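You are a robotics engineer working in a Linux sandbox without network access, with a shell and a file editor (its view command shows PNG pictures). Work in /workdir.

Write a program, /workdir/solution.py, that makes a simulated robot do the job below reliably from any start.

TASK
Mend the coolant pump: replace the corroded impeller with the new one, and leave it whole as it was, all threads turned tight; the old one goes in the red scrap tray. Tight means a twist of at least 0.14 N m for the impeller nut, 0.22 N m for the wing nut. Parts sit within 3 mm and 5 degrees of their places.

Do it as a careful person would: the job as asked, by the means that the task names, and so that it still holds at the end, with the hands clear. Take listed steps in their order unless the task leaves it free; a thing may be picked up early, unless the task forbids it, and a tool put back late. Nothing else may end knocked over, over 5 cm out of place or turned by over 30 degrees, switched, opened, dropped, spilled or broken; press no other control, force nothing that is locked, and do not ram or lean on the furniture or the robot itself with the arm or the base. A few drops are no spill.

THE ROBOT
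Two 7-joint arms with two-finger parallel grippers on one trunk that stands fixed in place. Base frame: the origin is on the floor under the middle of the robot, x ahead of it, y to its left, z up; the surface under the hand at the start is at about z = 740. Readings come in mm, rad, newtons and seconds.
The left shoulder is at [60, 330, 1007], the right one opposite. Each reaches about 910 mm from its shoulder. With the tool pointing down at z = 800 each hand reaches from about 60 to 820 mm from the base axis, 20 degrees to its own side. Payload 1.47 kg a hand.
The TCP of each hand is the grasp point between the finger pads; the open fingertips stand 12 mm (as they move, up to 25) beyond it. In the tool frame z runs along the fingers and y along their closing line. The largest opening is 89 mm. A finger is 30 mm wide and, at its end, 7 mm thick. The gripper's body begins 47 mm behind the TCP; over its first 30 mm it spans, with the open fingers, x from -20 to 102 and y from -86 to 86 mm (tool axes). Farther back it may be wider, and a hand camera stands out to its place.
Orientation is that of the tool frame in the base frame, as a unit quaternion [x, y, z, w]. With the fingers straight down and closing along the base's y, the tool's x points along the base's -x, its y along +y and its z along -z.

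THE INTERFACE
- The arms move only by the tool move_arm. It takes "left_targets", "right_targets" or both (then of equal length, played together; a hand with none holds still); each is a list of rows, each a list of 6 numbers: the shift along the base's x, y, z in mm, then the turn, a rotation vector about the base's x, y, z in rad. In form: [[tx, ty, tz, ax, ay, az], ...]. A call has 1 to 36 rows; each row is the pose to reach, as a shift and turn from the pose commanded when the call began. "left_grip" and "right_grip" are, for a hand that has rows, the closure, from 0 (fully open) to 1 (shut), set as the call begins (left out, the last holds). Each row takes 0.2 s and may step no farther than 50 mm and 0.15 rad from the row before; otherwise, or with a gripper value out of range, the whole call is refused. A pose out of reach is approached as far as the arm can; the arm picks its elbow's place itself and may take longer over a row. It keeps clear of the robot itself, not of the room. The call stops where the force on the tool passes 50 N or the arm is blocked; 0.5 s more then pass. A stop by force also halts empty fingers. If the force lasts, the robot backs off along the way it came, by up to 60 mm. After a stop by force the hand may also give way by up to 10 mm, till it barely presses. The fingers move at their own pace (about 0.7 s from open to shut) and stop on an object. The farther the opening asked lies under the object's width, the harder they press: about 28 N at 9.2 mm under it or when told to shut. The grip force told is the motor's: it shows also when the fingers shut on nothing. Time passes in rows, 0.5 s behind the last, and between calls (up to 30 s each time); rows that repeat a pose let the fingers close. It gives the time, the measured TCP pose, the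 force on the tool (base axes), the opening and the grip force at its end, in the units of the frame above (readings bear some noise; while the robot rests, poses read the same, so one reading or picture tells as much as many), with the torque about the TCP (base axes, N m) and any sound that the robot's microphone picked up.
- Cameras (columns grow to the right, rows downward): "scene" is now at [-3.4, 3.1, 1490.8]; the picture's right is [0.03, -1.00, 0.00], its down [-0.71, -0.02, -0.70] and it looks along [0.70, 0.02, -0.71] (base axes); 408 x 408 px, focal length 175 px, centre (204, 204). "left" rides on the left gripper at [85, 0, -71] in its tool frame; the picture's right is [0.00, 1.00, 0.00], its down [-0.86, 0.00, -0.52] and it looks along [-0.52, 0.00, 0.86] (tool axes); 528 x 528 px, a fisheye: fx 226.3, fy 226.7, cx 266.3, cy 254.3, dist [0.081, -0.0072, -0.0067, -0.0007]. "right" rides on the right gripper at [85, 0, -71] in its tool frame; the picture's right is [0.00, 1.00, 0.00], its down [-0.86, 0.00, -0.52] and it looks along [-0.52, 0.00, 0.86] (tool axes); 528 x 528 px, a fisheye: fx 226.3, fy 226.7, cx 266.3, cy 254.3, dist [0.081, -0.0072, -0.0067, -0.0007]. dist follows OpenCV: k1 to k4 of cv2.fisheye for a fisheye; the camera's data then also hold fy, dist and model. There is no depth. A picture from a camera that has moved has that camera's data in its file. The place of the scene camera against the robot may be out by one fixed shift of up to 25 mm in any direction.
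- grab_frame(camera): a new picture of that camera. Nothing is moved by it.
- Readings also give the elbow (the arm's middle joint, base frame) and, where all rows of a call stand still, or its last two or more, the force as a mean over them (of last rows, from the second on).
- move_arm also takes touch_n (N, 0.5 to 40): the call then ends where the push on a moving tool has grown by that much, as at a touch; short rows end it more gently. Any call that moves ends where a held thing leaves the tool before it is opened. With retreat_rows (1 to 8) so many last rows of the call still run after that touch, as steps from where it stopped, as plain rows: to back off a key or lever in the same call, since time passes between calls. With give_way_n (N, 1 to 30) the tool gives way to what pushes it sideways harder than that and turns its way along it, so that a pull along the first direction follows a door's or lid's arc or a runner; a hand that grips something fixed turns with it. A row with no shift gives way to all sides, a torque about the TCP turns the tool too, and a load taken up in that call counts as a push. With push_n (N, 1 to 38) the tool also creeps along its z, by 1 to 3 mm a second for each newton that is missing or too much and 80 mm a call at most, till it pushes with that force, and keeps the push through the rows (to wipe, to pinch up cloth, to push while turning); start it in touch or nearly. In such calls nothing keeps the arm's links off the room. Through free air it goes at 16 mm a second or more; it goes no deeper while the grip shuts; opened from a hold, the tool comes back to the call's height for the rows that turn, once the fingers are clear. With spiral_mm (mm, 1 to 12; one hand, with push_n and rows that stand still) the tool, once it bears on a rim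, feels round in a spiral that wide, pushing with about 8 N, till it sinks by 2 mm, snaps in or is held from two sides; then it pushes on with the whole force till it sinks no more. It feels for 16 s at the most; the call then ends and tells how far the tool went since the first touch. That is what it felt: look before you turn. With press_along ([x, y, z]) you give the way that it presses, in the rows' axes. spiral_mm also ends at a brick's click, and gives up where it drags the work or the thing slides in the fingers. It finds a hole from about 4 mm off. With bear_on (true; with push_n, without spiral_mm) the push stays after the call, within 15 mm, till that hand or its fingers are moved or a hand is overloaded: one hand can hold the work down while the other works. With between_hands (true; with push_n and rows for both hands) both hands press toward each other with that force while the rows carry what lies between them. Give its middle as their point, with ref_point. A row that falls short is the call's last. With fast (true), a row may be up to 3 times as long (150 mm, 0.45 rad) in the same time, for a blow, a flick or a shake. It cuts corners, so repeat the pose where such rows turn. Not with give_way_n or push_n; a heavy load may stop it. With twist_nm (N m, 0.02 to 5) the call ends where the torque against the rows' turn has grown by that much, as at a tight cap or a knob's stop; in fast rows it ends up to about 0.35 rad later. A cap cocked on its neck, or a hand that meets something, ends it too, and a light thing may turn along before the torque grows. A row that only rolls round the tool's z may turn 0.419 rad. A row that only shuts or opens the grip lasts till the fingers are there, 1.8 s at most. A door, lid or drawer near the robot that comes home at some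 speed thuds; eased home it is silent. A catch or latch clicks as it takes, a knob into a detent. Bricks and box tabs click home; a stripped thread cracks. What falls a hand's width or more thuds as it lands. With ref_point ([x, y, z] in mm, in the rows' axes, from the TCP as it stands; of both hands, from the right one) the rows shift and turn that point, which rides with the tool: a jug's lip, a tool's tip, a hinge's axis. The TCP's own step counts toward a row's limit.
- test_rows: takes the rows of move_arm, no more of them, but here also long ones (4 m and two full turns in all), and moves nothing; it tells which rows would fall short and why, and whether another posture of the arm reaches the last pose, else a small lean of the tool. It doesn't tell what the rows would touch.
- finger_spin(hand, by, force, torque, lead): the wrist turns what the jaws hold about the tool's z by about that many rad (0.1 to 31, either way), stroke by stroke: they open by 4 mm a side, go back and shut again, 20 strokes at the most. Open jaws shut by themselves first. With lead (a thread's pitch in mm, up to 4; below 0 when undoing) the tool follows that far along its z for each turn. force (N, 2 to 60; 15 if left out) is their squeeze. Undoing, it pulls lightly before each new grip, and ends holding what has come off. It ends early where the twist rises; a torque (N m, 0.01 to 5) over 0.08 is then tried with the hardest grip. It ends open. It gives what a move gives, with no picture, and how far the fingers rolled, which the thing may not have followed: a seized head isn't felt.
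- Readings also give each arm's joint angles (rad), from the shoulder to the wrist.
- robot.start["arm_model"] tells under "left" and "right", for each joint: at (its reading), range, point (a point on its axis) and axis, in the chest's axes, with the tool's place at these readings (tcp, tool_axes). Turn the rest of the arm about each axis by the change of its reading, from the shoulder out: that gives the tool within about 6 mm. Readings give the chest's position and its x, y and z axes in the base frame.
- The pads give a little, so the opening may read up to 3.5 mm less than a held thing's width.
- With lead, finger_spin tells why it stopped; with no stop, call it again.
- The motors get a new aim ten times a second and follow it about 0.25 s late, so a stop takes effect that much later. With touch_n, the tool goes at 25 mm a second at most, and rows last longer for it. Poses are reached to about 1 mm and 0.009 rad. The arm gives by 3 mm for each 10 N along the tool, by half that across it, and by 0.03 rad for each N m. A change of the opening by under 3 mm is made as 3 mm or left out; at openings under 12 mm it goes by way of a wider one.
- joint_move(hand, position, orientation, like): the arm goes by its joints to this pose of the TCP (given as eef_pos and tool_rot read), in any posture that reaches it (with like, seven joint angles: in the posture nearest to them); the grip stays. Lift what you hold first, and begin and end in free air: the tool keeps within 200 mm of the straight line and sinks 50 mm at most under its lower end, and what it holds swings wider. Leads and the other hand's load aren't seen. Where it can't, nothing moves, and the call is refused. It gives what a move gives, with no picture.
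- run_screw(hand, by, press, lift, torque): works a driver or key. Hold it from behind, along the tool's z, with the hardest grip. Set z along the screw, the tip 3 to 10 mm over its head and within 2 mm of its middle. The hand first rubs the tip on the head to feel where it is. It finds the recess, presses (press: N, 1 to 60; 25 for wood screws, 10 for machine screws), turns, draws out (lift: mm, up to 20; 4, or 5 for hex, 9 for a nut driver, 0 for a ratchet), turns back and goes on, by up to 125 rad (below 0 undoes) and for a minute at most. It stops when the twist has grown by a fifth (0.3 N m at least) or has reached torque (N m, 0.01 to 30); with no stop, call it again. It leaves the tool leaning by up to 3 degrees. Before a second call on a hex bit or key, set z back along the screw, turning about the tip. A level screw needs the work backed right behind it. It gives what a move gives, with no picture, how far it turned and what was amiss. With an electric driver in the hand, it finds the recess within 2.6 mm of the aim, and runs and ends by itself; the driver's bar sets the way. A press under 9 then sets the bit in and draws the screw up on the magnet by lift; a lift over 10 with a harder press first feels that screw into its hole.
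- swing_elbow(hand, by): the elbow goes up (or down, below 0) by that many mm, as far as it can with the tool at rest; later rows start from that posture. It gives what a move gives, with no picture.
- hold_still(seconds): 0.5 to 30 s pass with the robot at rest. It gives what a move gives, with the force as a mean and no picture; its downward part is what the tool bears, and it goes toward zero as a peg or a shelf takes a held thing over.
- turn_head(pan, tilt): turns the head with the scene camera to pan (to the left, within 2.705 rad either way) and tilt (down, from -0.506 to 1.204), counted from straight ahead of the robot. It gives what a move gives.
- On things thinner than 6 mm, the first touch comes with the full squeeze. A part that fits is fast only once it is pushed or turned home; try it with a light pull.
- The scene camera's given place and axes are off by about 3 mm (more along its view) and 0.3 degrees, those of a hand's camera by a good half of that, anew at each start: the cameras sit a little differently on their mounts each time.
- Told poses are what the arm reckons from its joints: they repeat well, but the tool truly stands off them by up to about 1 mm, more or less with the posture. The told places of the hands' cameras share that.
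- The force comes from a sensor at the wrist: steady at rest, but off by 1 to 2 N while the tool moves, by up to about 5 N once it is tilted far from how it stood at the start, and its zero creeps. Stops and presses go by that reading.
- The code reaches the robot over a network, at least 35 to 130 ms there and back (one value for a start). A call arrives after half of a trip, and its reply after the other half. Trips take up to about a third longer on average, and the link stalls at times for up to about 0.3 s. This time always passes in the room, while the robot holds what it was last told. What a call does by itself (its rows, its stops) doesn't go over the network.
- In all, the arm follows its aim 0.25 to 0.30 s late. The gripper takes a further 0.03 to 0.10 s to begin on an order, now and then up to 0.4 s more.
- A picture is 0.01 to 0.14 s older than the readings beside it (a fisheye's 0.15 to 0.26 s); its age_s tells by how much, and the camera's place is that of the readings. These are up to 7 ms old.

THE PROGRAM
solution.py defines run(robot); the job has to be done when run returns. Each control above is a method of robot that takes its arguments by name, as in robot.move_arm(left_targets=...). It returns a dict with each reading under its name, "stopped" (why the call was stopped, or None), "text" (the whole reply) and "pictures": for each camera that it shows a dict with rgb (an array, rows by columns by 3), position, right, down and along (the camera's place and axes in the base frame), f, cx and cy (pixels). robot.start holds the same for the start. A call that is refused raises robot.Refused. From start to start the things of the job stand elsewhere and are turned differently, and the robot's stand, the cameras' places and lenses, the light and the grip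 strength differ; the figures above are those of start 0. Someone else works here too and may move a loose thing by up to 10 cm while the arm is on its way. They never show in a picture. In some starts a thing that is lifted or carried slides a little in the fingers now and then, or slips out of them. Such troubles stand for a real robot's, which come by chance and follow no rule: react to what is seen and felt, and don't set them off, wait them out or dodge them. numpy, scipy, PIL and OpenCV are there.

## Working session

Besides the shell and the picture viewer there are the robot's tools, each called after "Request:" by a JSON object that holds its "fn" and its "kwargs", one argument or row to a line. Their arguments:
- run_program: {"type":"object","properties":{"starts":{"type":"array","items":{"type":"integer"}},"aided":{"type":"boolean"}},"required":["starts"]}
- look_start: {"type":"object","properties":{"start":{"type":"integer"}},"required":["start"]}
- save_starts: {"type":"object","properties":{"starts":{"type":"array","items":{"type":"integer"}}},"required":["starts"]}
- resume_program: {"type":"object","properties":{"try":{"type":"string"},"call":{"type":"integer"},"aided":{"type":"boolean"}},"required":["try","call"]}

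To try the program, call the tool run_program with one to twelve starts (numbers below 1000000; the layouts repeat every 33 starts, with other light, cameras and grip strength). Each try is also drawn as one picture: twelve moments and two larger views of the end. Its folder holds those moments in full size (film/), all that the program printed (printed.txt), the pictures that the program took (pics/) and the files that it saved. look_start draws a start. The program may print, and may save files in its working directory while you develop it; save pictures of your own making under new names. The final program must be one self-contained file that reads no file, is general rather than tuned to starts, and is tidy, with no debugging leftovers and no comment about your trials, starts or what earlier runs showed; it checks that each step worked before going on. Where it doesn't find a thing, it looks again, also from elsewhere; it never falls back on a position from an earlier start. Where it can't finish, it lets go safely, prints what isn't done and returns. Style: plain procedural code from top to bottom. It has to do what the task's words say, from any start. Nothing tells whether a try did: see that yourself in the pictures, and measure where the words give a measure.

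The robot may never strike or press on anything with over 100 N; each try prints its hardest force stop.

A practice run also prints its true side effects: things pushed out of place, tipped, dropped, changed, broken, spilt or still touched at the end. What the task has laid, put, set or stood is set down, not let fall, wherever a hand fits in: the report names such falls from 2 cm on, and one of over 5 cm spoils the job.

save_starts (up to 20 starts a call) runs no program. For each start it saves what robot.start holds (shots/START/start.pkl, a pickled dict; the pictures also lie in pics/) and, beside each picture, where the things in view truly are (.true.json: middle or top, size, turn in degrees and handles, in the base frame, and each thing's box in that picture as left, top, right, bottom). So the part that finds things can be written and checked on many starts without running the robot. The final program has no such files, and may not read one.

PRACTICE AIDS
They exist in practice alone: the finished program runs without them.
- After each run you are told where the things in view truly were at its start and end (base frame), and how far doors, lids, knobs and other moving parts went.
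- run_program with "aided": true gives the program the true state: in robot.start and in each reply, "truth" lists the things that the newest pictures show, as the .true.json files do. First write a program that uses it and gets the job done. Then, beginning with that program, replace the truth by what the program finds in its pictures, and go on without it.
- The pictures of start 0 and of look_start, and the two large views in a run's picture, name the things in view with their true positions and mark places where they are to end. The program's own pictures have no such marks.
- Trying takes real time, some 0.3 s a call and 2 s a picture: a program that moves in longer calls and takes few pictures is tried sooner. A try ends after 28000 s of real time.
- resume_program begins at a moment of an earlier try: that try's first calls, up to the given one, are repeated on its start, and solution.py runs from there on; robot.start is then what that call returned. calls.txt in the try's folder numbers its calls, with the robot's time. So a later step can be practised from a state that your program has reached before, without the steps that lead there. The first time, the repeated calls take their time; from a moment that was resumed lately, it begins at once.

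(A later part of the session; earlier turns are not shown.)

```bash
cd /workdir && wc -l sol.py && sed -n 1,480p sol.py
```

```text
1412 sol.py
"""Mend the coolant pump: take it apart, swap the impeller and build it up again.

Lengths are in mm, angles in rad, places in the base frame. A pose of a hand is
[x, y, z, yaw, tilt]: at yaw 0 its camera is on the robot's side, and a tilt raises the camera.
"""
import re
from itertools import islice
from types import SimpleNamespace as Record

import cv2
import numpy as np
from scipy.optimize import least_squares
from scipy.spatial.transform import Rotation

PI = np.pi
TABLE = 740.0                   # height of the bench
TRAY = 744.0                    # height of the scrap tray's floor
FLANGE = 819.0                  # height of the pump's gasket
CARRY = 900.0                   # TCP height at which a held part clears the pump
HOVER = 45.0                    # height over a grip from which the hand looks and feels its way down
STUD = 60.0                     # from the pump's axis to each stud
BASE = np.array([65.0, 55.0])   # half the length and width of the pump's base plate
PITCH = 1.25                    # of all three threads
FINGERTIP = 25.0                # how far the fingertips stand beyond the TCP
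FULL_GAP = 88.9
CAMERA_OUT = 85.0               # from the TCP to the hand's camera, across the tool
STRETCH = 638.0                 # longest comfortable way from shoulder to wrist
ROLL_RANGE = (0.35, 5.1)        # yaw that the wrist allows, counted towards the arm's own side
YAWS = np.outer([-1, 1], np.arange(*ROLL_RANGE, 0.13)).ravel()
TILTS = (0.0, 0.17, 0.26, 0.35, 0.44)         # for reaching far
POSTURE = [0.2, -0.6, -0.3, 2.3, -0.2, 1.5, 0.0]        # joint angles of an arm at rest
STEEPEST = 1.1                  # tilt at which the wrist still clears the bench
ALL_ROUND = ((PI, CAMERA_OUT), (PI / 2, 0), (3 * PI / 2, 0), (PI, 0))       # yaw and offset of four views
HUES = {'red': (-0.2, 0.13, 0.45, 0.35),      # lowest and highest hue, least saturation and red
        'brown': (0.16, 0.36, 0.35, 0.1),
        'orange': (0.36, 0.57, 0.38, 0.3),
        'brass': (0.55, 0.85, 0.24, 0.25)}

job = Record()


class Unfinished(Exception):
    """The job cannot be taken further."""


class OutOfReach(Unfinished):
    """An arm cannot get to a pose."""


class Missing(Unfinished):
    """A part is not on the bench."""


class Dropped(Exception):
    """The held part has left the fingers."""


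# ---------------------------------------------------------------- geometry

def unit(angle):
    return np.array([np.cos(angle), np.sin(angle)])


def turned(vector, angle):
    return vector[0] * unit(angle) + vector[1] * unit(angle + PI / 2)


def bearing(vector):
    return np.arctan2(vector[1], vector[0])


def wrapped(angle, period=2 * PI):
    return (angle + period / 2) % period - period / 2


def distance(a, b):
    return np.linalg.norm(np.subtract(a, b), axis=-1)


def orientation(yaw, tilt):
    return Rotation.from_euler('ZY', [yaw, tilt]) * Rotation.from_quat([0, 1, 0, 0])


def circle(radius, height, sign, at=0.0):
    """Edge points (x, y, height, direction of growing brightness); sign 1 is a dark hole."""
    c, s = unit(np.arange(32) * PI / 16)
    return np.c_[at + radius * c, radius * s, np.full(32, height), sign * c, sign * s]


def drum(radius, *heights):
    return np.array([[*radius * unit(k * PI / 8), z] for k in range(16) for z in heights])


def wing_blade(side):
    corners = ((6, 1.5), (15, 8), (18, 15), (16, 20), (11, 20), (6, 10))
    return np.array([(x, side * out, z) for out, z in corners for x in (-2.25, 2.25)])


def cover_outline():
    """Edge points along the four straight sides of the cover's plate."""
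    points = []
    for flip in ((1, 1), (1, -1), (-1, 1), (-1, -1)):
        normal = unit(np.arccos(28 / STUD)) * flip
        side = np.linspace(41 * normal, 13 * normal + [STUD * flip[0], 0], 10)[:-1]
        points += [[*point, 7, *-normal] for point in side]
    return np.array(points)


COVER_OUTLINE = cover_outline()
COVER_HOLES = np.vstack([circle(4.5, 7, 1, at) for at in (-STUD, STUD)])


def make_part(name, **features):
    """A part's record.

    width: of what the fingers grip; gap: their opening to clear it; grip: TCP height over its foot;
    seat: height of its foot on the pump; entry: TCP height at which it meets its stud or shaft;
    posts: (place along its axis, radius, height) of its bulk; room: free radius it needs on the bench;
    blob: tone, edges and blur by which it is found from afar; bore: tone and edges of its hole.
    Nuts also have solids: their convex pieces; waist: the height at which they are widest;
    rests: (lean, roll) in which they can lie; snug and tight: torques.
    """
    return Record(**{'name': name, 'xy': None, 'yaw': 0.0, 'foot': TABLE, 'solids': None, 'strokes': 0, **features})


def make_parts():
    wing = dict(width=16, gap=50, grip=27, seat=826, entry=861, posts=[(0, 18, 20)], room=45,
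                blob=('pale', circle(4.2, 11, 1), 0), bore=('pale', circle(4.2, 11, 1)), snug=0.12, tight=0.36,
                solids=[drum(7.8, 0, 11), drum(4.1, 0), drum(4.1, 11), wing_blade(1), wing_blade(-1)], waist=15,
                rests=[(0, 0), (PI / 2, 0.35), (PI / 2, -0.35), (2.11, 0), (PI, 0)])
    impeller = dict(width=19, gap=36, grip=39, seat=805, entry=877, posts=[(0, 29, 13), (0, 10, 25)], room=55,
                    bore=('bright', circle(4.2, 25, 1)))
    job.wings = [make_part(f'{which} wing nut', **wing) for which in ('first', 'second')]
    job.old = make_part('corroded impeller', blob=('brown', circle(27, 6, -1), 5), **impeller)
    job.new = make_part('new impeller', blob=('orange', circle(27, 6, -1), 5), **impeller)
    job.nut = make_part('impeller nut', width=20, gap=36, grip=28, seat=830, entry=866, posts=[(0, 10, 14)], room=40,
                        blob=('brass', circle(10, 9, -1), 3), bore=('bright', circle(4.2, 14, 1)), snug=0.08, tight=0.15,
                        solids=[drum(10, 2, 14), drum(7, 0, 2), drum(4.1, 0), drum(4.1, 14)], waist=7,
                        rests=[(0, 0), (PI / 2, 0)])
    job.cover = make_part('cover', width=36, gap=56, grip=38, seat=FLANGE, entry=875, room=90,
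                          posts=[(0, 18, 36), (0, 41, 7), (-30, 27, 7), (30, 27, 7), (-STUD, 13, 7), (STUD, 13, 7)],
                          blob=('pale', circle(13, 36, 1), 0), bore=('pale', circle(13, 36, 1)))
    job.parts = [*job.wings, job.cover, job.nut, job.old, job.new]


# ---------------------------------------------------------------- readings and motion

def reading(arm, name):
    return np.array(job.reply[f'{arm.name}_{name}'], float)


def place(arm):
    return reading(arm, 'eef_pos') - arm.bias


def attitude(arm):
    return Rotation.from_quat(reading(arm, 'tool_rot'))


def heading(arm, near):
    """The measured yaw, on the turn nearest to the given one."""
    across = attitude(arm).apply([0, 1, 0])
    return near + wrapped(np.arctan2(-across[0], across[1]) - near)


def push(arm):
    """Upward force on the tool since the fingers last closed; below 0 when it pulls."""
    return reading(arm, 'ft_force')[2] - arm.idle_force


def twist(arm):
    """Torque against a tightening turn since the fingers last closed."""
    return reading(arm, 'moment')[2] - arm.idle_torque


def send(arm, rows, gap=None, **stops):
    """Play rows; tells whether a touch or a twist ended them."""
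    order = {f'{arm.name}_targets': np.asarray(rows, float).tolist(), **stops}
    if gap is not None:
        order[f'{arm.name}_grip'] = 1 - gap / FULL_GAP
    job.reply = job.robot.move_arm(**order)
    return job.reply['stopped']


def falls_short(reply):
    shortfall = re.search(r'short by ([\d.]+) mm and ([\d.]+) rad', reply['text'])
    return shortfall is not None and (float(shortfall[1]) > 2 or float(shortfall[2]) > 0.03)


def rows_to(arm, poses):
    """Rows from the present pose to these; a turn of over half a circle keeps its sense."""
    rows, back = [], orientation(*arm.pose[3:]).inv()
    for pose in poses:
        turn, roll = (orientation(*pose[3:]) * back).as_rotvec(), pose[3] - arm.pose[3]
        if abs(roll) > 2 and turn[2] * roll < 0:
            turn *= 1 - 2 * PI / np.linalg.norm(turn)
        rows.append([*map(float, np.r_[pose[:3] - arm.pose[:3], turn])])
    return rows


def move(arm, xy=None, z=None, yaw=None, tilt=None, gap=None, step=40.0, turn=0.41, rest=0, **stops):
    """Set the fingers, then go straight to a pose. Tells whether a touch or twist asked for ended it."""
    start, goal = arm.pose, arm.pose.copy()
    for where, value in ((slice(2), xy), (2, z), (3, yaw), (4, tilt)):
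        if value is not None:
            goal[where] = value
    span = goal - start
    if start[4] or goal[4]:
        turn = min(turn, 0.14)
    count = int(np.ceil(max(np.linalg.norm(span[:3]) / step, np.hypot(*span[3:]) / turn)))
    count = min(count, 33)
    shares = [0] * (gap is not None or not count) + [k / count for k in range(1, count + 1)] + [1] * rest
    why = send(arm, rows_to(arm, [start + span * k for k in shares]), gap, **stops) or ''
    arm.pose, felt = goal, 'asked' in why
    if not why and not falls_short(job.reply):
        return False
    if felt and 'touch_n' in stops:
        arm.pose[:3] = start[:3] + span[:3] * ((place(arm) - start[:3]) @ span[:3]) / (span[:3] @ span[:3])
    else:
        arm.pose[:3] = place(arm)
    if span[3]:
        arm.pose[3] = heading(arm, start[3] + span[3] / 2)
    if 'left the tool' in why:
        raise Dropped
    if not why:
        raise OutOfReach(f'the {arm.name} arm falls short')
    if not felt:
        raise Unfinished(f'the {arm.name} hand was stopped: {why}')
    return True


def settle(arm, tries=1):
    """In free air, take out what the hand stands off the pose that it is meant to have."""
    for _ in range(tries):
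        shift = arm.pose[:3] - place(arm)
        lean = (orientation(*arm.pose[3:]) * attitude(arm).inv()).as_rotvec()
        if max(np.linalg.norm(shift[:2]), abs(shift[2]) / 1.5) < 0.9 and np.linalg.norm(lean) < 0.008:
            return
        count = int(max(np.linalg.norm(shift) / 30, np.linalg.norm(lean) / 0.1)) + 1
        rows = np.linspace(0, np.r_[shift, lean], count + 1)[1:]
        send(arm, [*rows, rows[-1]])


def close(arm):
    """Shut the fingers; tells the width that they stop at."""
    arm.idle_force, arm.idle_torque = reading(arm, 'ft_force')[2], reading(arm, 'moment')[2]
    move(arm, gap=0)
    return reading(arm, 'finger_gap')


def holds(arm, part):
    return abs(reading(arm, 'finger_gap') - part.width) < 3.5


def check_load(arm):
    if reading(arm, 'finger_gap') < 2.5:
        raise Dropped


def unwind(arm):
    """Go by the joints to the resting place, with the elbow up and the wrist in the middle of its range."""
    try:
        job.reply = job.robot.joint_move(hand=arm.name, position=arm.rest.tolist(), like=POSTURE,
                                         orientation=orientation(PI, 0).as_quat().tolist())
        arm.pose = np.r_[place(arm), arm.side * PI, 0.0]
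    except job.robot.Refused:
        move(arm, arm.rest[:2], arm.rest[2], arm.side * PI, 0.0)


def rise(arm):
    """Go up to the carrying height; a steep tilt bends the wrist the other way, which is undone well above that."""
    if arm.pose[4] > TILTS[-1]:
        move(arm, z=CARRY + 70)
        unwind(arm)
    elif arm.pose[2] < CARRY - 1:
        move(arm, z=CARRY)


def route(arm, goal):
    """The corners of a way over the top of everything, turning at the end that is nearer to the robot."""
    start = np.r_[arm.pose[:2], max(arm.pose[2], CARRY), arm.pose[3:]]
    end = np.r_[goal[:2], max(goal[2], CARRY), goal[3:]]
    corner = np.r_[start[:3], end[3:]] if end[0] > start[0] else np.r_[end[:3], start[3:]]
    return [start, corner, end]


def in_reach(arm, poses):
    """Whether the arm can go through these poses, without moving it."""
    way = [arm.pose]
    for pose in poses:
        way += [*np.linspace(way[-1], pose, int(abs(pose[3] - way[-1][3]) / 1.5) + 2)[1:]]
    return not falls_short(job.robot.test_rows(**{f'{arm.name}_targets': rows_to(arm, way)}))


def travel(arm, xy, z, yaw, tilt=0.0, gap=None):
    """Go to a pose by way of the carrying height, if the arm can get there, sink from there and rise again."""
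    if job.active not in (None, arm):
        withdraw(job.active)
    job.active, goal = arm, np.r_[xy, z, yaw, tilt]
    if distance(xy, arm.pose[:2]) > 8 or np.abs(arm.pose[3:] - goal[3:]).max() > 0.15:
        corners = route(arm, goal)
        if not in_reach(arm, [*corners, goal - [0, 0, HOVER, 0, 0], corners[-1]]):
            arm.no_go.append(goal)
            raise OutOfReach(f'the {arm.name} arm does not reach far enough')
        for corner in corners:
            if distance(corner[:3], arm.pose[:3]) > 1 or np.abs(corner[3:] - arm.pose[3:]).max() > 0.01:
                move(arm, corner[:2], *corner[2:], gap=None if corner is corners[0] else gap)
                gap = gap if corner is corners[0] else None
        if distance(place(arm), arm.pose[:3]) > 4:
            settle(arm, 2)
    move(arm, xy, z, yaw, tilt, gap, rest=1)
    settle(arm)


def withdraw(arm):
    rise(arm)
    move(arm, arm.rest[:2], arm.rest[2])
    if arm.pose[4]:
        move(arm, tilt=0.0)
    job.active = None


def make_arm(name, side):
    """An arm's record; the arm goes to its resting place."""
    arm = Record(name=name, side=side, shoulder=np.array([60, 330 * side, 1007.0]), bias=np.zeros(3), held=None,
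                 rest=np.array([330, 380 * side, 1030.0]), idle_force=0.0, idle_torque=0.0, calibrated=False,
                 no_go=[])
    start = job.robot.start
    camera, to_tool = start['pictures'][name], Rotation.from_quat(start[f'{name}_tool_rot']).inv()
    arm.lens = to_tool.apply(np.subtract(camera['position'], start[f'{name}_eef_pos']))
    arm.lens_axes = to_tool.apply([camera[axis] for axis in ('right', 'down', 'along')])
    arm.pose = np.r_[place(arm), heading(arm, side * (PI + reading(arm, 'joint angles')[6])), 0.0]
    unwind(arm)
    return arm


# ---------------------------------------------------------------- pictures

def look(arm):
    """A picture of the hand's camera, placed by the tool's pose, with the bench's grey scaled to 1."""
    view = Record(**job.robot.grab_frame(camera=arm.name)['pictures'][arm.name], tones={})
    view.position, view.axes = place(arm) + attitude(arm).apply(arm.lens), attitude(arm).apply(arm.lens_axes)
    rgb = cv2.GaussianBlur(np.asarray(view.rgb, 'f4'), (0, 0), 0.6)
    pixels = rgb[60:270:3, 100:430:3].reshape(-1, 3)
    grey = pixels[(np.ptp(pixels, axis=1) < 0.25 * pixels.max(1)) & (pixels.max(1) > 40)]
    view.rgb = rgb / np.median(grey if len(grey) > 200 else pixels + 1, axis=0)
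    return view


def tone(view, name):
    """The picture as one channel: its darkest, its brightest, or a mask of one colour."""
    if name not in view.tones:
        if name in HUES:
            r, g, b = cv2.split(cv2.GaussianBlur(view.rgb, (0, 0), 0.9))
            low, high, saturation, red = HUES[name]
            hue = (g - b) / (np.abs(r - b) + 0.02)
            mask = (low < hue) & (hue < high) & (r - b > saturation * (r + 0.05)) & (r > red)
            view.tones[name] = cv2.GaussianBlur(mask.astype('f4'), (0, 0), 1.2)
        else:
            view.tones[name] = view.rgb.min(2) if name == 'pale' else view.rgb.max(2)
    return view.tones[name]


def project(view, points):
    x, y, z = np.moveaxis((points - view.position) @ view.axes.T, -1, 0)
    r = np.hypot(x, y) + 1e-9
    angle = np.arctan2(r, z)
    scale = angle * np.polyval([*view.dist[::-1], 1], angle * angle) / r
    return (view.cx + view.f * scale * x).astype('f4'), (view.cy + view.fy * scale * y).astype('f4')


def sample(view, name, points):
    return cv2.remap(tone(view, name), *project(view, points), cv2.INTER_LINEAR)


def at_height(xy, z):
    return np.concatenate([xy, np.broadcast_to(z, xy.shape[:-1])[..., None]], axis=-1)


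def contrast(view, name, edges, poses, z, blur):
    """How well each pose (x, y, yaw) of a set of edges fits the picture, from -1 to 1."""
    scores = []
    for some in np.array_split(poses, len(poses) // 4000 + 1):
        c, s = unit(some[:, 2:])
        sides = []
        for shift in (blur, -blur):
            x, y = (edges[:, :2] + shift * edges[:, 3:]).T
            xy = some[:, None, :2] + np.dstack([c * x - s * y, s * x + c * y])
            sides.append(sample(view, name, at_height(xy, z + edges[:, 2])))
        if name in HUES:
            scores.append((sides[0] - sides[1]).mean(1))
        else:
            scores.append(((sides[0] - sides[1]) / (sides[0] + sides[1] + 0.08)).mean(1))
    return np.concatenate(scores)


def match(view, name, edges, pose, z, reach, swing=0.0, blur=0.0, allowed=None):
    """The best pose of a set of edges within reach and swing of a guess, and its score."""
    size = np.abs(edges[:, :2]).max()
    pixel = distance([*pose[:2], z + edges[:, 2].max()], view.position) / view.f
    blur = step = max(blur, 1.2 * pixel, 1.0)
    while step > 0.15:
        n, m = int(np.ceil(reach / step)), int(np.ceil(swing * size / step))
        poses = pose + np.mgrid[-n:n + 1, -n:n + 1, -m:m + 1].reshape(3, -1).T * [step, step, step / size]
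        if allowed:
            poses = poses[allowed(poses[:, :2])]
            if not len(poses):
                return pose, -1.0
        scores = contrast(view, name, edges, poses, z, blur)
        pose = poses[scores.argmax()]
        reach, swing, step = min(reach, step), min(swing, step / size), step / 3
    return pose, scores.max()


def refine(view, name, edges, pose, z):
    """Fit a pose to the steepest slopes across a set of edges, to a fraction of a pixel."""
    pose, across = np.array(pose), np.linspace(-1.8, 1.8, 37)
    size = np.abs(edges[:, :2]).max()
    lever = (edges[:, 0] * edges[:, 4] - edges[:, 1] * edges[:, 3]) / size
    for _ in range(3):
        points, normals = (np.array([turned(v, pose[2]) for v in edges[:, k:k + 2]]) for k in (0, 3))
        lines = pose[:2] + points[:, None] + normals[:, None] * across[:, None]
        slope = np.gradient(sample(view, name, at_height(lines, z + edges[:, 2:3])), axis=1)
        peak = slope.max(1)
        weight = np.clip(slope - peak[:, None] / 2, 0, None) + 1e-9
        found = weight @ across / weight.sum(1)
        sharp = peak > max(0.35 * np.median(peak), 0)
        model = np.c_[normals, lever, np.ones(len(edges))][sharp]
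        fit = least_squares(lambda x: np.r_[model @ x - found[sharp], x * [0.02, 0.02, 0.02, 0.3]],
                            np.zeros(4), loss='cauchy', f_scale=0.2)
        pose += fit.x[:3] / [1, 1, size]
    return pose


def far_side(view, edges, pose):
    """Those edges of a hole that do not face the camera: seen aslant, the near ones are hidden or faint."""
    towards = turned(view.position[:2] - pose[:2], -pose[2])
    return edges[edges[:, 3:] @ towards < 0.4 * max(np.linalg.norm(towards), 60)]


def measure(view, part, xy, foot, reach, yaw=0.0, least=0.22):
    """The pose (x, y, yaw) of an upright part's bore near a guess, or None."""
    (name, edges), pose = part.bore, np.r_[xy, yaw]
    if part in job.wings:
        edges = far_side(view, edges, pose)
    pose, score = match(view, name, edges, pose, foot, reach)
    if score < least:
        return None
    return refine(view, name, edges, pose, foot)


def cover_plate(view, pose, foot, swing, edges):
    """The pose of the cover's plate by its holes or its outline, nearest to a guess; None if it does not show."""
    found, _ = match(view, 'pale', edges, pose, foot, 0, swing)
    if edges is COVER_HOLES:
        edges = far_side(view, edges, found)
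    found, score = match(view, 'pale', edges, found, foot, 2, 0.03)
    if score < 0.1:
        return None
    found = refine(view, 'pale', edges, found, foot)
    return np.r_[found[:2], pose[2] + wrapped(found[2] - pose[2], PI)]


def from_above(view, xy, count, pixel, z):
    """A grid round xy at height z, and the logarithm of the picture's brightness on it."""
    grid = xy + pixel * np.dstack(np.meshgrid(*[np.arange(-count, count + 1)] * 2))
    return grid, np.log(sample(view, 'pale', at_height(grid, z)) + 0.1)


def edge_field(image, floor):
    """The direction of the edges in an image, whichever side of them is brighter."""
    slope = cv2.Sobel(image, -1, 1, 0) + 1j * cv2.Sobel(image, -1, 0, 1)
    field = slope ** 2 / (np.abs(slope) ** 2 + floor ** 2)
    return np.dstack([field.real, field.imag]).astype('f4')


def sketch(view, solids, xy, count, pixel):
    """The edges that solids show to the camera, drawn on a grid round xy on the bench."""
    image = np.zeros((2 * count + 1,) * 2, 'u1')
    far_first = sorted(solids, key=lambda solid: -distance(solid.mean(0), view.position))
```

```bash
cd /workdir && sed -n 480,960p sol.py
```

```text
    far_first = sorted(solids, key=lambda solid: -distance(solid.mean(0), view.position))
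    for solid, grey in zip(far_first, (255, 90, 170, 250, 130)):
        rays = solid - view.position
        flat = view.position[:2] + rays[:, :2] * (TABLE - view.position[2]) / rays[:, 2:]
        corners = (16 * ((flat - xy) / pixel + count)).astype('i4')
        cv2.fillConvexPoly(image, cv2.convexHull(corners), grey, cv2.LINE_AA, 4)
    field = edge_field(cv2.GaussianBlur(image / np.float32(255), (0, 0), 0.7), 1.0)
    return field / np.linalg.norm(field, axis=2).sum()


def repose(views, nut, xy, reach):
    """How a nut near xy most likely lies: the place of its waist, its lean and the yaw of a hand that would right it."""
    pixel, size, count = 0.7, 45, int(reach / 0.7)
    fields = [edge_field(from_above(view, xy, size + count, pixel, TABLE)[1], 0.25) for view in views]
    best = Record(score=-1.0)
    for lean, roll in nut.rests:
        for yaw in np.arange(36 if lean else 18) * PI / 18:
            turn = Rotation.from_euler('ZYZ', [yaw, -lean, roll])
            solids = [turn.apply(solid - [0, 0, nut.waist]) for solid in nut.solids]
            solids = [solid + [*xy, TABLE - np.vstack(solids)[:, 2].min()] for solid in solids]
            fits = [cv2.matchTemplate(field, sketch(view, solids, xy, size, pixel), cv2.TM_CCORR)
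                    for view, field in zip(views, fields)]
            lenient = [(fit + cv2.dilate(fit, np.ones((7, 7)))) / 2 for fit in fits]
            _, score, _, at = cv2.minMaxLoc(np.mean(lenient, axis=0))
            if score > best.score:
                best = Record(score=score, xy=xy + pixel * (np.array(at) - count), lean=lean, yaw=yaw)
    return best


def in_plain_view(view, points):
    """Which points the hand's own fingers and the picture's rim leave in view."""
    u, v = project(view, points)
    return (v < 272) & (np.hypot(u - view.cx, v - view.cy) < 240)


def behind_pump(view, points, margin):
    """Which points are hidden by the pump's flange or outlet."""
    hidden = np.zeros(points.shape[:-1], bool)
    for x, y, radius, top in pump_posts():
        if top > FLANGE - 5:
            share = (FLANGE - 3 - view.position[2]) / (points[..., 2:] - view.position[2])
            hidden |= distance(view.position[:2] + share * (points - view.position)[..., :2], [x, y]) < radius + margin
    return hidden


def spot_wing(view, part, allowed):
    """Find a wing nut, upright or not, among the specks of a picture."""
    grid, image = from_above(view, view.position[:2], 160, 1.5, TABLE + 8)
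    detail = cv2.GaussianBlur(np.abs(image - cv2.GaussianBlur(image, (0, 0), 1.5)), (0, 0), 5)
    specks = grid[(detail == cv2.dilate(detail, np.ones((11, 11)))) & (detail > 0.03)]
    specks = [xy for xy in specks[allowed(specks)] if depth_in_tray(xy) < -8 and -365 < xy[0] - job.pump.xy[0] < 80
              and (np.abs(turned(xy - job.pump.xy, -job.pump.yaw)) - BASE).max() > 3]
    specks = sorted(specks, key=lambda xy: distance(xy, part.xy))[:10]
    best = max((repose([view], part, xy, 10) for xy in specks), key=lambda lie: lie.score, default=None)
    if best is None or best.score < 0.28:
        return False
    part.xy = best.xy
    return True


def spot(view, part, ruled_out=()):
    """Look for a part anywhere on the bench in a picture and note its place; tells whether it shows."""
    name, edges, blur = part.blob
    taken = [(xy, 20) for xy in ruled_out]
    if name == 'pale':
        taken += [(other.xy + at * unit(other.yaw), radius + 4) for other in job.parts
                  if other is not part and other.xy is not None for at, radius, _ in other.posts]

    def allowed(xy):
        points = at_height(xy, part.foot + edges[0, 2])
        good = in_plain_view(view, points) & (xy[:, 0] < job.back) & (np.abs(xy[:, 1]) < 560)
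        if job.pump is not None:
            good &= ~behind_pump(view, points, 3)
        for centre, radius in taken:
            good &= distance(xy, centre) > radius
        return good

    if part in job.wings:
        return spot_wing(view, part, allowed)
    reach = min(1.1 * (view.position[2] - part.foot), 420)
    for _ in range(8):
        pose, score = match(view, name, edges, np.r_[view.position[:2], 0], part.foot, reach, 0, blur, allowed)
        if score < (0.2 if part is job.cover else 0.3):
            break
        found = np.r_[pose[:2], part.yaw]
        if part is job.cover:
            found = cover_plate(view, found, part.foot, PI / 2, COVER_OUTLINE)
        if found is not None:
            part.xy, part.yaw = pose[:2], found[2]
            return True
        taken.append((pose[:2], 12))
    return False


def spot_tray(view):
    """Look for the red tray and note its outline; tells whether most of it shows."""
    grid = view.position[:2] + 2.0 * np.dstack(np.meshgrid(*[np.arange(-230, 231)] * 2))
    points = at_height(grid, TABLE + 15)
    red = (sample(view, 'red', points) > 0.5) & ~behind_pump(view, points, 5) & (grid[..., 0] < job.back + 80)
    red = cv2.morphologyEx(red.astype('u1'), cv2.MORPH_OPEN, np.ones((3, 3)))
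    _, labels, stats, _ = cv2.connectedComponentsWithStats(cv2.dilate(red, np.ones((7, 7))))
    if len(stats) < 2:
        return False
    patch = (labels == 1 + stats[1:, cv2.CC_STAT_AREA].argmax()) & (red > 0)
    outline = cv2.convexHull(grid[patch].astype('f4'))
    if not 9000 < cv2.contourArea(outline) < 22000:
        return False
    job.tray = Record(outline=outline, xy=np.array(cv2.minAreaRect(outline)[0]))
    return True


def depth_in_tray(xy):
    return cv2.pointPolygonTest(job.tray.outline, (float(xy[0]), float(xy[1])), True)


def nearest_arm(xy):
    return min(job.arms, key=lambda arm: distance(xy, arm.shoulder[:2]) - 120 * (arm is job.active))


def lookouts(near=None):
    """Pictures of the bench from ever other places, beginning over a point of interest."""
    stations = [] if near is None else [(near + d, 950) for d in ((0, 0), (0, 130), (0, -130), (-130, 0))]
    stations += [((600, 0), 1080)] + [((x, y), 950) for x in (660, 440) for y in (-280, 0, 280)]
    for (x, y), z in stations:
        xy = np.array([min(x, job.back - 50) - CAMERA_OUT, y], float)
        arm = nearest_arm(xy)
        xy = within_reach(arm, xy, z)
        xy[0] = max(xy[0], 250)
        try:
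            travel(arm, xy, z, arm.side * PI)
        except OutOfReach:
            continue
        yield look(arm)


def views_round(xy):
    """Pictures of one place from all sides."""
    arm, views = nearest_arm(xy), []
    for roll, back in ALL_ROUND:
        yaw = arm.side * roll
        try:
            travel(arm, within_reach(arm, xy + back * unit(yaw), CARRY), CARRY, yaw, gap=FULL_GAP)
        except OutOfReach:
            continue
        views.append(look(arm))
    if not views:
        raise OutOfReach('no hand gets near enough to look')
    return views


def search(part, ruled_out=()):
    if not any(spot(view, part, ruled_out) for view in lookouts(part.xy)):
        raise Missing(f'the {part.name} is nowhere to be seen')


def search_tray():
    if not any(spot_tray(view) for view in lookouts(job.tray and job.tray.xy)):
        raise Unfinished('the scrap tray is nowhere to be seen')


# ---------------------------------------------------------------- reach and clearance

def stretch(arm, xy, z, yaw, tilt):
    """The way from shoulder to wrist at a pose."""
    axis = orientation(yaw, tilt).apply([0, 0, 1])
    out = np.r_[xy, z] - 247 * axis - arm.shoulder
    along = out @ axis
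    return np.hypot(along, np.linalg.norm(out - along * axis) - 76)


def within_reach(arm, xy, z):
    """The place nearest to xy at which the hand can stand upright."""
    while stretch(arm, xy, z, 0, 0) > STRETCH:
        xy = xy + 0.01 * (arm.shoulder[:2] - xy)
    return xy


def pump_posts():
    """The pump's fixed bulk as upright cylinders (x, y, radius, top)."""
    if job.pump is None:
        return []
    posts = [(0, 0, 41, FLANGE), (0, 0, 5, 839)]
    posts += [(*(BASE - 11) * [x, y], 11, 750) for x in np.linspace(-1, 1, 7) for y in np.linspace(-1, 1, 5)]
    for s in (-1, 1):
        posts += [(30 * s, 0, 27, FLANGE), (STUD * s, 0, 13, FLANGE), (STUD * s, 0, 5, 839), (15 * s, -38, 17, 805)]
    posts += [(19, out, 13, 822) for out in (45, 60, 75)]
    return [(*job.pump.xy + turned(post, job.pump.yaw), *post[2:]) for post in posts]


def obstacles(but):
    posts = pump_posts()
    for part in job.parts:
        if part is not but and part.xy is not None:
            posts += [(*part.xy + at * unit(part.yaw), radius, part.foot + top) for at, radius, top in part.posts]
    corners = cv2.boxPoints(cv2.minAreaRect(job.tray.outline))
    for a, b in zip(corners, np.roll(corners, 1, axis=0)):
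        posts += [(*point, 3, TABLE + 25) for point in np.linspace(a, b, 10)]
    return np.array(posts)


def hand_points(gap):
    """Points on the fingers, the gripper's body and the wrist, in the tool frame; the camera's are the last."""
    points = [(x, s * (gap / 2 + out), z) for x in (-15, 0, 15) for s in (-1, 1)
              for out, z in ((0, FINGERTIP), (8, FINGERTIP), (17, 0), (30, -20), (42, -35))]
    points += [(x, y, -47) for x in np.linspace(-20, 102, 9) for y in np.linspace(-86, 86, 13)]
    points += [(x, y, z) for x, z in ((0, -77), (-45, -77), (-60, -160), (-130, -247)) for y in (-45, 0, 45)]
    points += [(102, y, -47) for y in (-20, 20)]
    return np.array(points, float)


def stance(arm, part, xy, foot, tilts, yaws=YAWS):
    """The best (cost, yaw, tilt) for having a part in the fingers at a place, or None if there is none."""
    yaws = [yaw for yaw in yaws if ROLL_RANGE[0] <= arm.side * yaw <= ROLL_RANGE[1]]
    z, posts, hand, choices = foot + part.grip, obstacles(part), hand_points(part.gap), []
    for tilt in tilts:
        for yaw in yaws:
            length = max(stretch(arm, xy, height, yaw, tilt) for height in (z, CARRY))
            if length > STRETCH:
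                continue
            if any(distance(xy, pose[:2]) < 50 and abs(yaw - pose[3]) < 1 and tilt == pose[4] for pose in arm.no_go):
                continue
            points = np.r_[xy, z] + orientation(yaw, tilt).apply(hand)
            clear = np.maximum(distance(points[:, None, :2], posts[:, :2]) - posts[:, 2],
                               2 * (points[:, 2:] - posts[:, 3])).min()
            if clear > 4:
                beyond = max(points[-2:, 0].max() - max(job.back - 20, xy[0] + 40), 0)
                cost = 3 * max(20 - clear, 0) + beyond + 120 * tilt + 0.5 * max(length - STRETCH + 15, 0)
                if part in job.wings and part.xy is not None:
                    cost += 40 * abs(wrapped(yaw - part.yaw, PI))
                choices.append((cost + 2 * abs(yaw - arm.pose[3]), yaw, tilt))
    return min(choices, default=None)


def best_stance(part, xy, tilts, yaws):
    """The arm that best gets at a part on the bench and its stance, or twice None."""
    options = [(arm, stance(arm, part, xy, part.foot, tilts, yaws)) for arm in job.arms]
    return min((option for option in options if option[1]), default=(None, None),
               key=lambda option: option[1][0] - 10 * (option[0] is job.active))


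def grip_yaws(part):
    """The yaws in which a part can be gripped: the cover along its length, a wing nut across its wings."""
    turns = np.arange(-6, 7) * PI
    if part is job.cover:
        return part.yaw - PI / 2 + turns
    if part in job.wings:
        return np.add.outer(part.yaw + turns, [0, -0.4, 0.4, -0.8, 0.8]).ravel()
    return YAWS


def parking_yaws(arm, xy, tilt):
    """The cover is put down across the bench; a steeply tilted hand has to point away from its shoulder."""
    if tilt > TILTS[-1]:
        out = xy - arm.shoulder[:2]
        return [arm.side * PI + bearing(out)] if np.linalg.norm(out) > 430 else []
    return arm.side * PI + np.linspace(-0.6, 0.6, 5) if arm.held is job.cover else YAWS


def free_spot(arm, taker, tilt, refused):
    """A clear place in front of the pump, and a yaw, at which this arm can put its part for the taker to fetch."""
    part = arm.held
    others = [(p.xy, p.room) for p in job.parts if p is not part and p.xy is not None and p.foot < TABLE + 10]
    others += [(job.tray.xy, 105), (job.pump.xy, 220 - part.room)] + [(xy, 20) for xy in refused]
    spots = job.pump.xy + np.mgrid[-280:-59:20, -400:401:20].reshape(2, -1).T
    spots = spots[(spots[:, 1] * arm.side > -170) & (spots[:, 1] * taker.side > -170)]
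    spots = spots[np.argsort(distance(spots, job.pump.xy + [-170, 130 * taker.side]))]
    space = np.min([distance(spots, centre) / (room + part.room) for centre, room in others], axis=0)
    for least in (1, 0.85, 0.72):
        for xy in spots[space > least]:
            choice = stance(arm, part, xy, TABLE, [tilt], parking_yaws(arm, xy, tilt))
            if choice and choice[0] < 15 / least ** 2 + 120 * tilt:
                if stretch(taker, xy, CARRY, 0, 0) < STRETCH - 40 * least:
                    return xy, choice[1]
    raise Unfinished(f'there is no room to put down the {part.name}')


# ---------------------------------------------------------------- handling parts on the bench

def take(arm, part):
    arm.held, part.xy = part, None
    part.grip_yaw = part.yaw - arm.pose[3]


def let_go(arm, foot):
    part, arm.held = arm.held, None
    part.xy, part.yaw, part.foot = arm.pose[:2].copy(), arm.pose[3] + part.grip_yaw, foot
    move(arm, gap=part.gap)


def set_down(arm, xy, foot, yaw, tilt):
    """Lower the held part till it stands and let go; keeps it if it meets nothing at that height."""
    z = foot + arm.held.grip
    if tilt > TILTS[-1]:
        rise(arm)
        travel(arm, xy, CARRY, yaw)
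    travel(arm, xy, z + HOVER, yaw, tilt)
    check_load(arm)
    if move(arm, z=z + 18, step=5, touch_n=4) or not move(arm, z=z - 7, step=2, touch_n=3):
        return False
    let_go(arm, foot)
    move(arm, z=z + HOVER)
    return True


def park(arm, taker, tilt=None, yaw=None):
    """Put the held part on the bench, within the taker's reach."""
    part, tilt, refused = arm.held, arm.pose[4] if tilt is None else tilt, []
    for _ in range(8):
        xy, easy_yaw = free_spot(arm, taker, tilt, refused)
        try:
            if set_down(arm, xy, TABLE, easy_yaw if yaw is None else yaw, tilt):
                return
        except Dropped:
            return recover(arm, part)
        except OutOfReach:
            if arm.held is None:
                return
        refused.append(xy)
    raise Unfinished(f'the {part.name} cannot be put down')


def pinch(nut, lie):
    """Grip a nut by its waist, however it lies; returns the arm that holds it, or None.

    Best is the yaw that rights it. Hard by an obstacle, only the edge of the fingers gets at it.
    """
    nearest = min(obstacles(nut), key=lambda post: distance(post[:2], lie.xy) - post[2])
    turns, away = np.arange(-4, 5) * PI, bearing(lie.xy - nearest[:2])
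    ways = [(lie.xy, [0.0], lie.yaw + turns[::2]), (lie.xy, [0.0], lie.yaw + turns[1::2]), (lie.xy, [0.0], YAWS),
            (lie.xy + 11 * unit(away), [0.0, 0.35, 0.55], YAWS[np.abs(wrapped(YAWS - away, PI)) < 0.6])]
    for xy, tilts, yaws in ways:
        arm, choice = best_stance(nut, xy, tilts, yaws)
        if choice:
            break
    else:
        raise OutOfReach(f'the {nut.name} lies where no hand gets at it')
    travel(arm, xy, CARRY, choice[1])
    travel(arm, xy, TABLE + nut.grip + HOVER, *choice[1:], nut.gap - 2)
    if not move(arm, z=TABLE + nut.grip + 4, step=5, touch_n=4):
        move(arm, z=TABLE + 15, step=1.5, touch_n=3)
    move(arm, z=arm.pose[2] + 2)
    if close(arm) > 8:
        take(arm, nut)
        return arm
    move(arm, gap=nut.gap)
    rise(arm)
    return None


def turn_over(nut, lie):
    """Lay a fallen nut down tilted towards upright; failing that, in the open and facing so that it can be next time."""
    arm = pinch(nut, lie)
    if arm is None:
        return
    off = wrapped(lie.yaw - arm.pose[3], PI if lie.lean == PI else 2 * PI)
    if arm.pose[4] or not lie.lean:
        park(arm, arm)
    elif abs(off) < 0.2:
        park(arm, arm, lie.lean - PI / 2 if PI / 2 < lie.lean < PI else STEEPEST)
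    else:
        park(arm, arm, 0.0, arm.side * PI - np.clip(off, -PI / 2, PI / 2))
    rise(arm)


def find(part, ruled_out=()):
    """Search the bench for a part that is not where it was left; a nut is also stood up where a hand gets at it."""
    ruled_out = list(ruled_out)
    for _ in range(14):
        part.foot = TABLE
        search(part, ruled_out)
        if depth_in_tray(part.xy) > 0:
            part.foot = TRAY
        if part.solids is None:
            return
        try:
            lie = repose(views_round(part.xy), part, part.xy, 16)
            if lie.score < 0.27:
                ruled_out.append(part.xy)
                continue
            part.xy, part.yaw = lie.xy, lie.yaw + PI / 2
            if not lie.lean and best_stance(part, part.xy, TILTS, grip_yaws(part))[1]:
                return
            turn_over(part, lie)
        except OutOfReach:
            continue
    raise Unfinished(f'the {part.name} cannot be stood up again')


def recover(arm, part):
    """After a slip, get the part to stand on the bench; if it is not there, it may be back on its stud or shaft."""
    print(f'The {part.name} slipped out of the fingers.')
    arm.held, part.xy = None, arm.pose[:2].copy()
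    move(arm, gap=part.gap)
    rise(arm)
    try:
        find(part)
    except Missing:
        put_aside(part)


def in_hand(arm):
    """Where the held part sits against the TCP: (x, y) along the hand's yaw, and its turn; None if it is askew."""
    part, view, tcp, yaw = arm.held, look(arm), place(arm), heading(arm, arm.pose[3])
    foot = tcp[2] - part.grip
    bore = pose = measure(view, part, tcp[:2], foot, 7, yaw + part.grip_yaw, 0.1)
    if bore is not None and part is job.cover:
        pose = cover_plate(view, bore, foot, 0.15, COVER_HOLES)
    if pose is None or max(distance(pose[:2], tcp[:2]), distance(pose[:2], bore[:2])) > 2.6:
        return None
    return np.r_[turned(pose[:2] - tcp[:2], -yaw), pose[2] - yaw]


def inspect(view, part):
    """Correct a part's place from close by; tells whether it stands about where it was thought to."""
    name, edges, blur = part.blob
    xy, reach = part.xy, 14
    if name in HUES:
        pose, score = match(view, name, edges, np.r_[xy, 0], part.foot, 20, 0, blur)
        if score < 0.25:
            return False
        xy, reach = pose[:2], 7
    pose = measure(view, part, xy, part.foot, reach, part.yaw)
    if pose is None:
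        return False
    if part is job.cover:
        plate = cover_plate(view, pose, part.foot, PI / 2, COVER_HOLES)
        if plate is None:
            return False
        part.yaw = plate[2]
    part.xy = pose[:2]
    return True


def shows_collar(view, nut):
    """Whether the round nut stands on its head: its collar then casts a dark step between its bore and its rim."""
    fan = unit(bearing(view.position[:2] - nut.xy) + np.linspace(-0.8, 0.8, 17)).T
    arcs = nut.xy + np.multiply.outer([6, 7.75, 9.25], fan)
    inner, step, outer = sample(view, 'bright', at_height(arcs, nut.foot + 14)).mean(1)
    return step < (inner + outer) / 2


def grasp(arm, part, yaw, tilt):
    """Grip the part under the hovering hand; backs off empty unless the fingers close to its width."""
    z = part.foot + part.grip + 13 * np.sin(tilt)
    move(arm, part.xy, yaw=yaw)
    if not move(arm, z=z, step=5, touch_n=4) or place(arm)[2] < z + 3:
        settle(arm)
        width = close(arm)
        if holds(arm, part):
            take(arm, part)
            return True
        if part in job.wings and width > part.width:
            part.yaw += PI / 2
    move(arm, z=z + HOVER, gap=part.gap)
    return False


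def fetch(arm, part, tilt=0.0):
    """Get a part from the bench into this hand, by way of a nearer place if it is out of reach."""
    ruled_out = []
    for _ in range(14):
        direct = stance(arm, part, part.xy, part.foot, [tilt], grip_yaws(part))
        hand, choice = (arm, direct) if direct else best_stance(part, part.xy, TILTS, grip_yaws(part))
        aim, turn, view = part.xy, part.yaw, None
        if choice:
            try:
                travel(hand, aim, part.foot + part.grip + HOVER, *choice[1:], part.gap)
            except OutOfReach:
                continue
            view = look(hand)
        if view is None or not inspect(view, part):
            ruled_out.append(part.xy)
            find(part, ruled_out[1:])
        elif part is job.nut and shows_collar(view, part):
            turn_over(part, Record(xy=part.xy, lean=PI, yaw=hand.pose[3]))
            find(part)
        elif distance(part.xy, aim) < 7 and abs(part.yaw - turn) < 0.12:
            if grasp(hand, part, choice[1] + part.yaw - turn, choice[2]):
                if direct:
                    return
                park(hand, arm)
```

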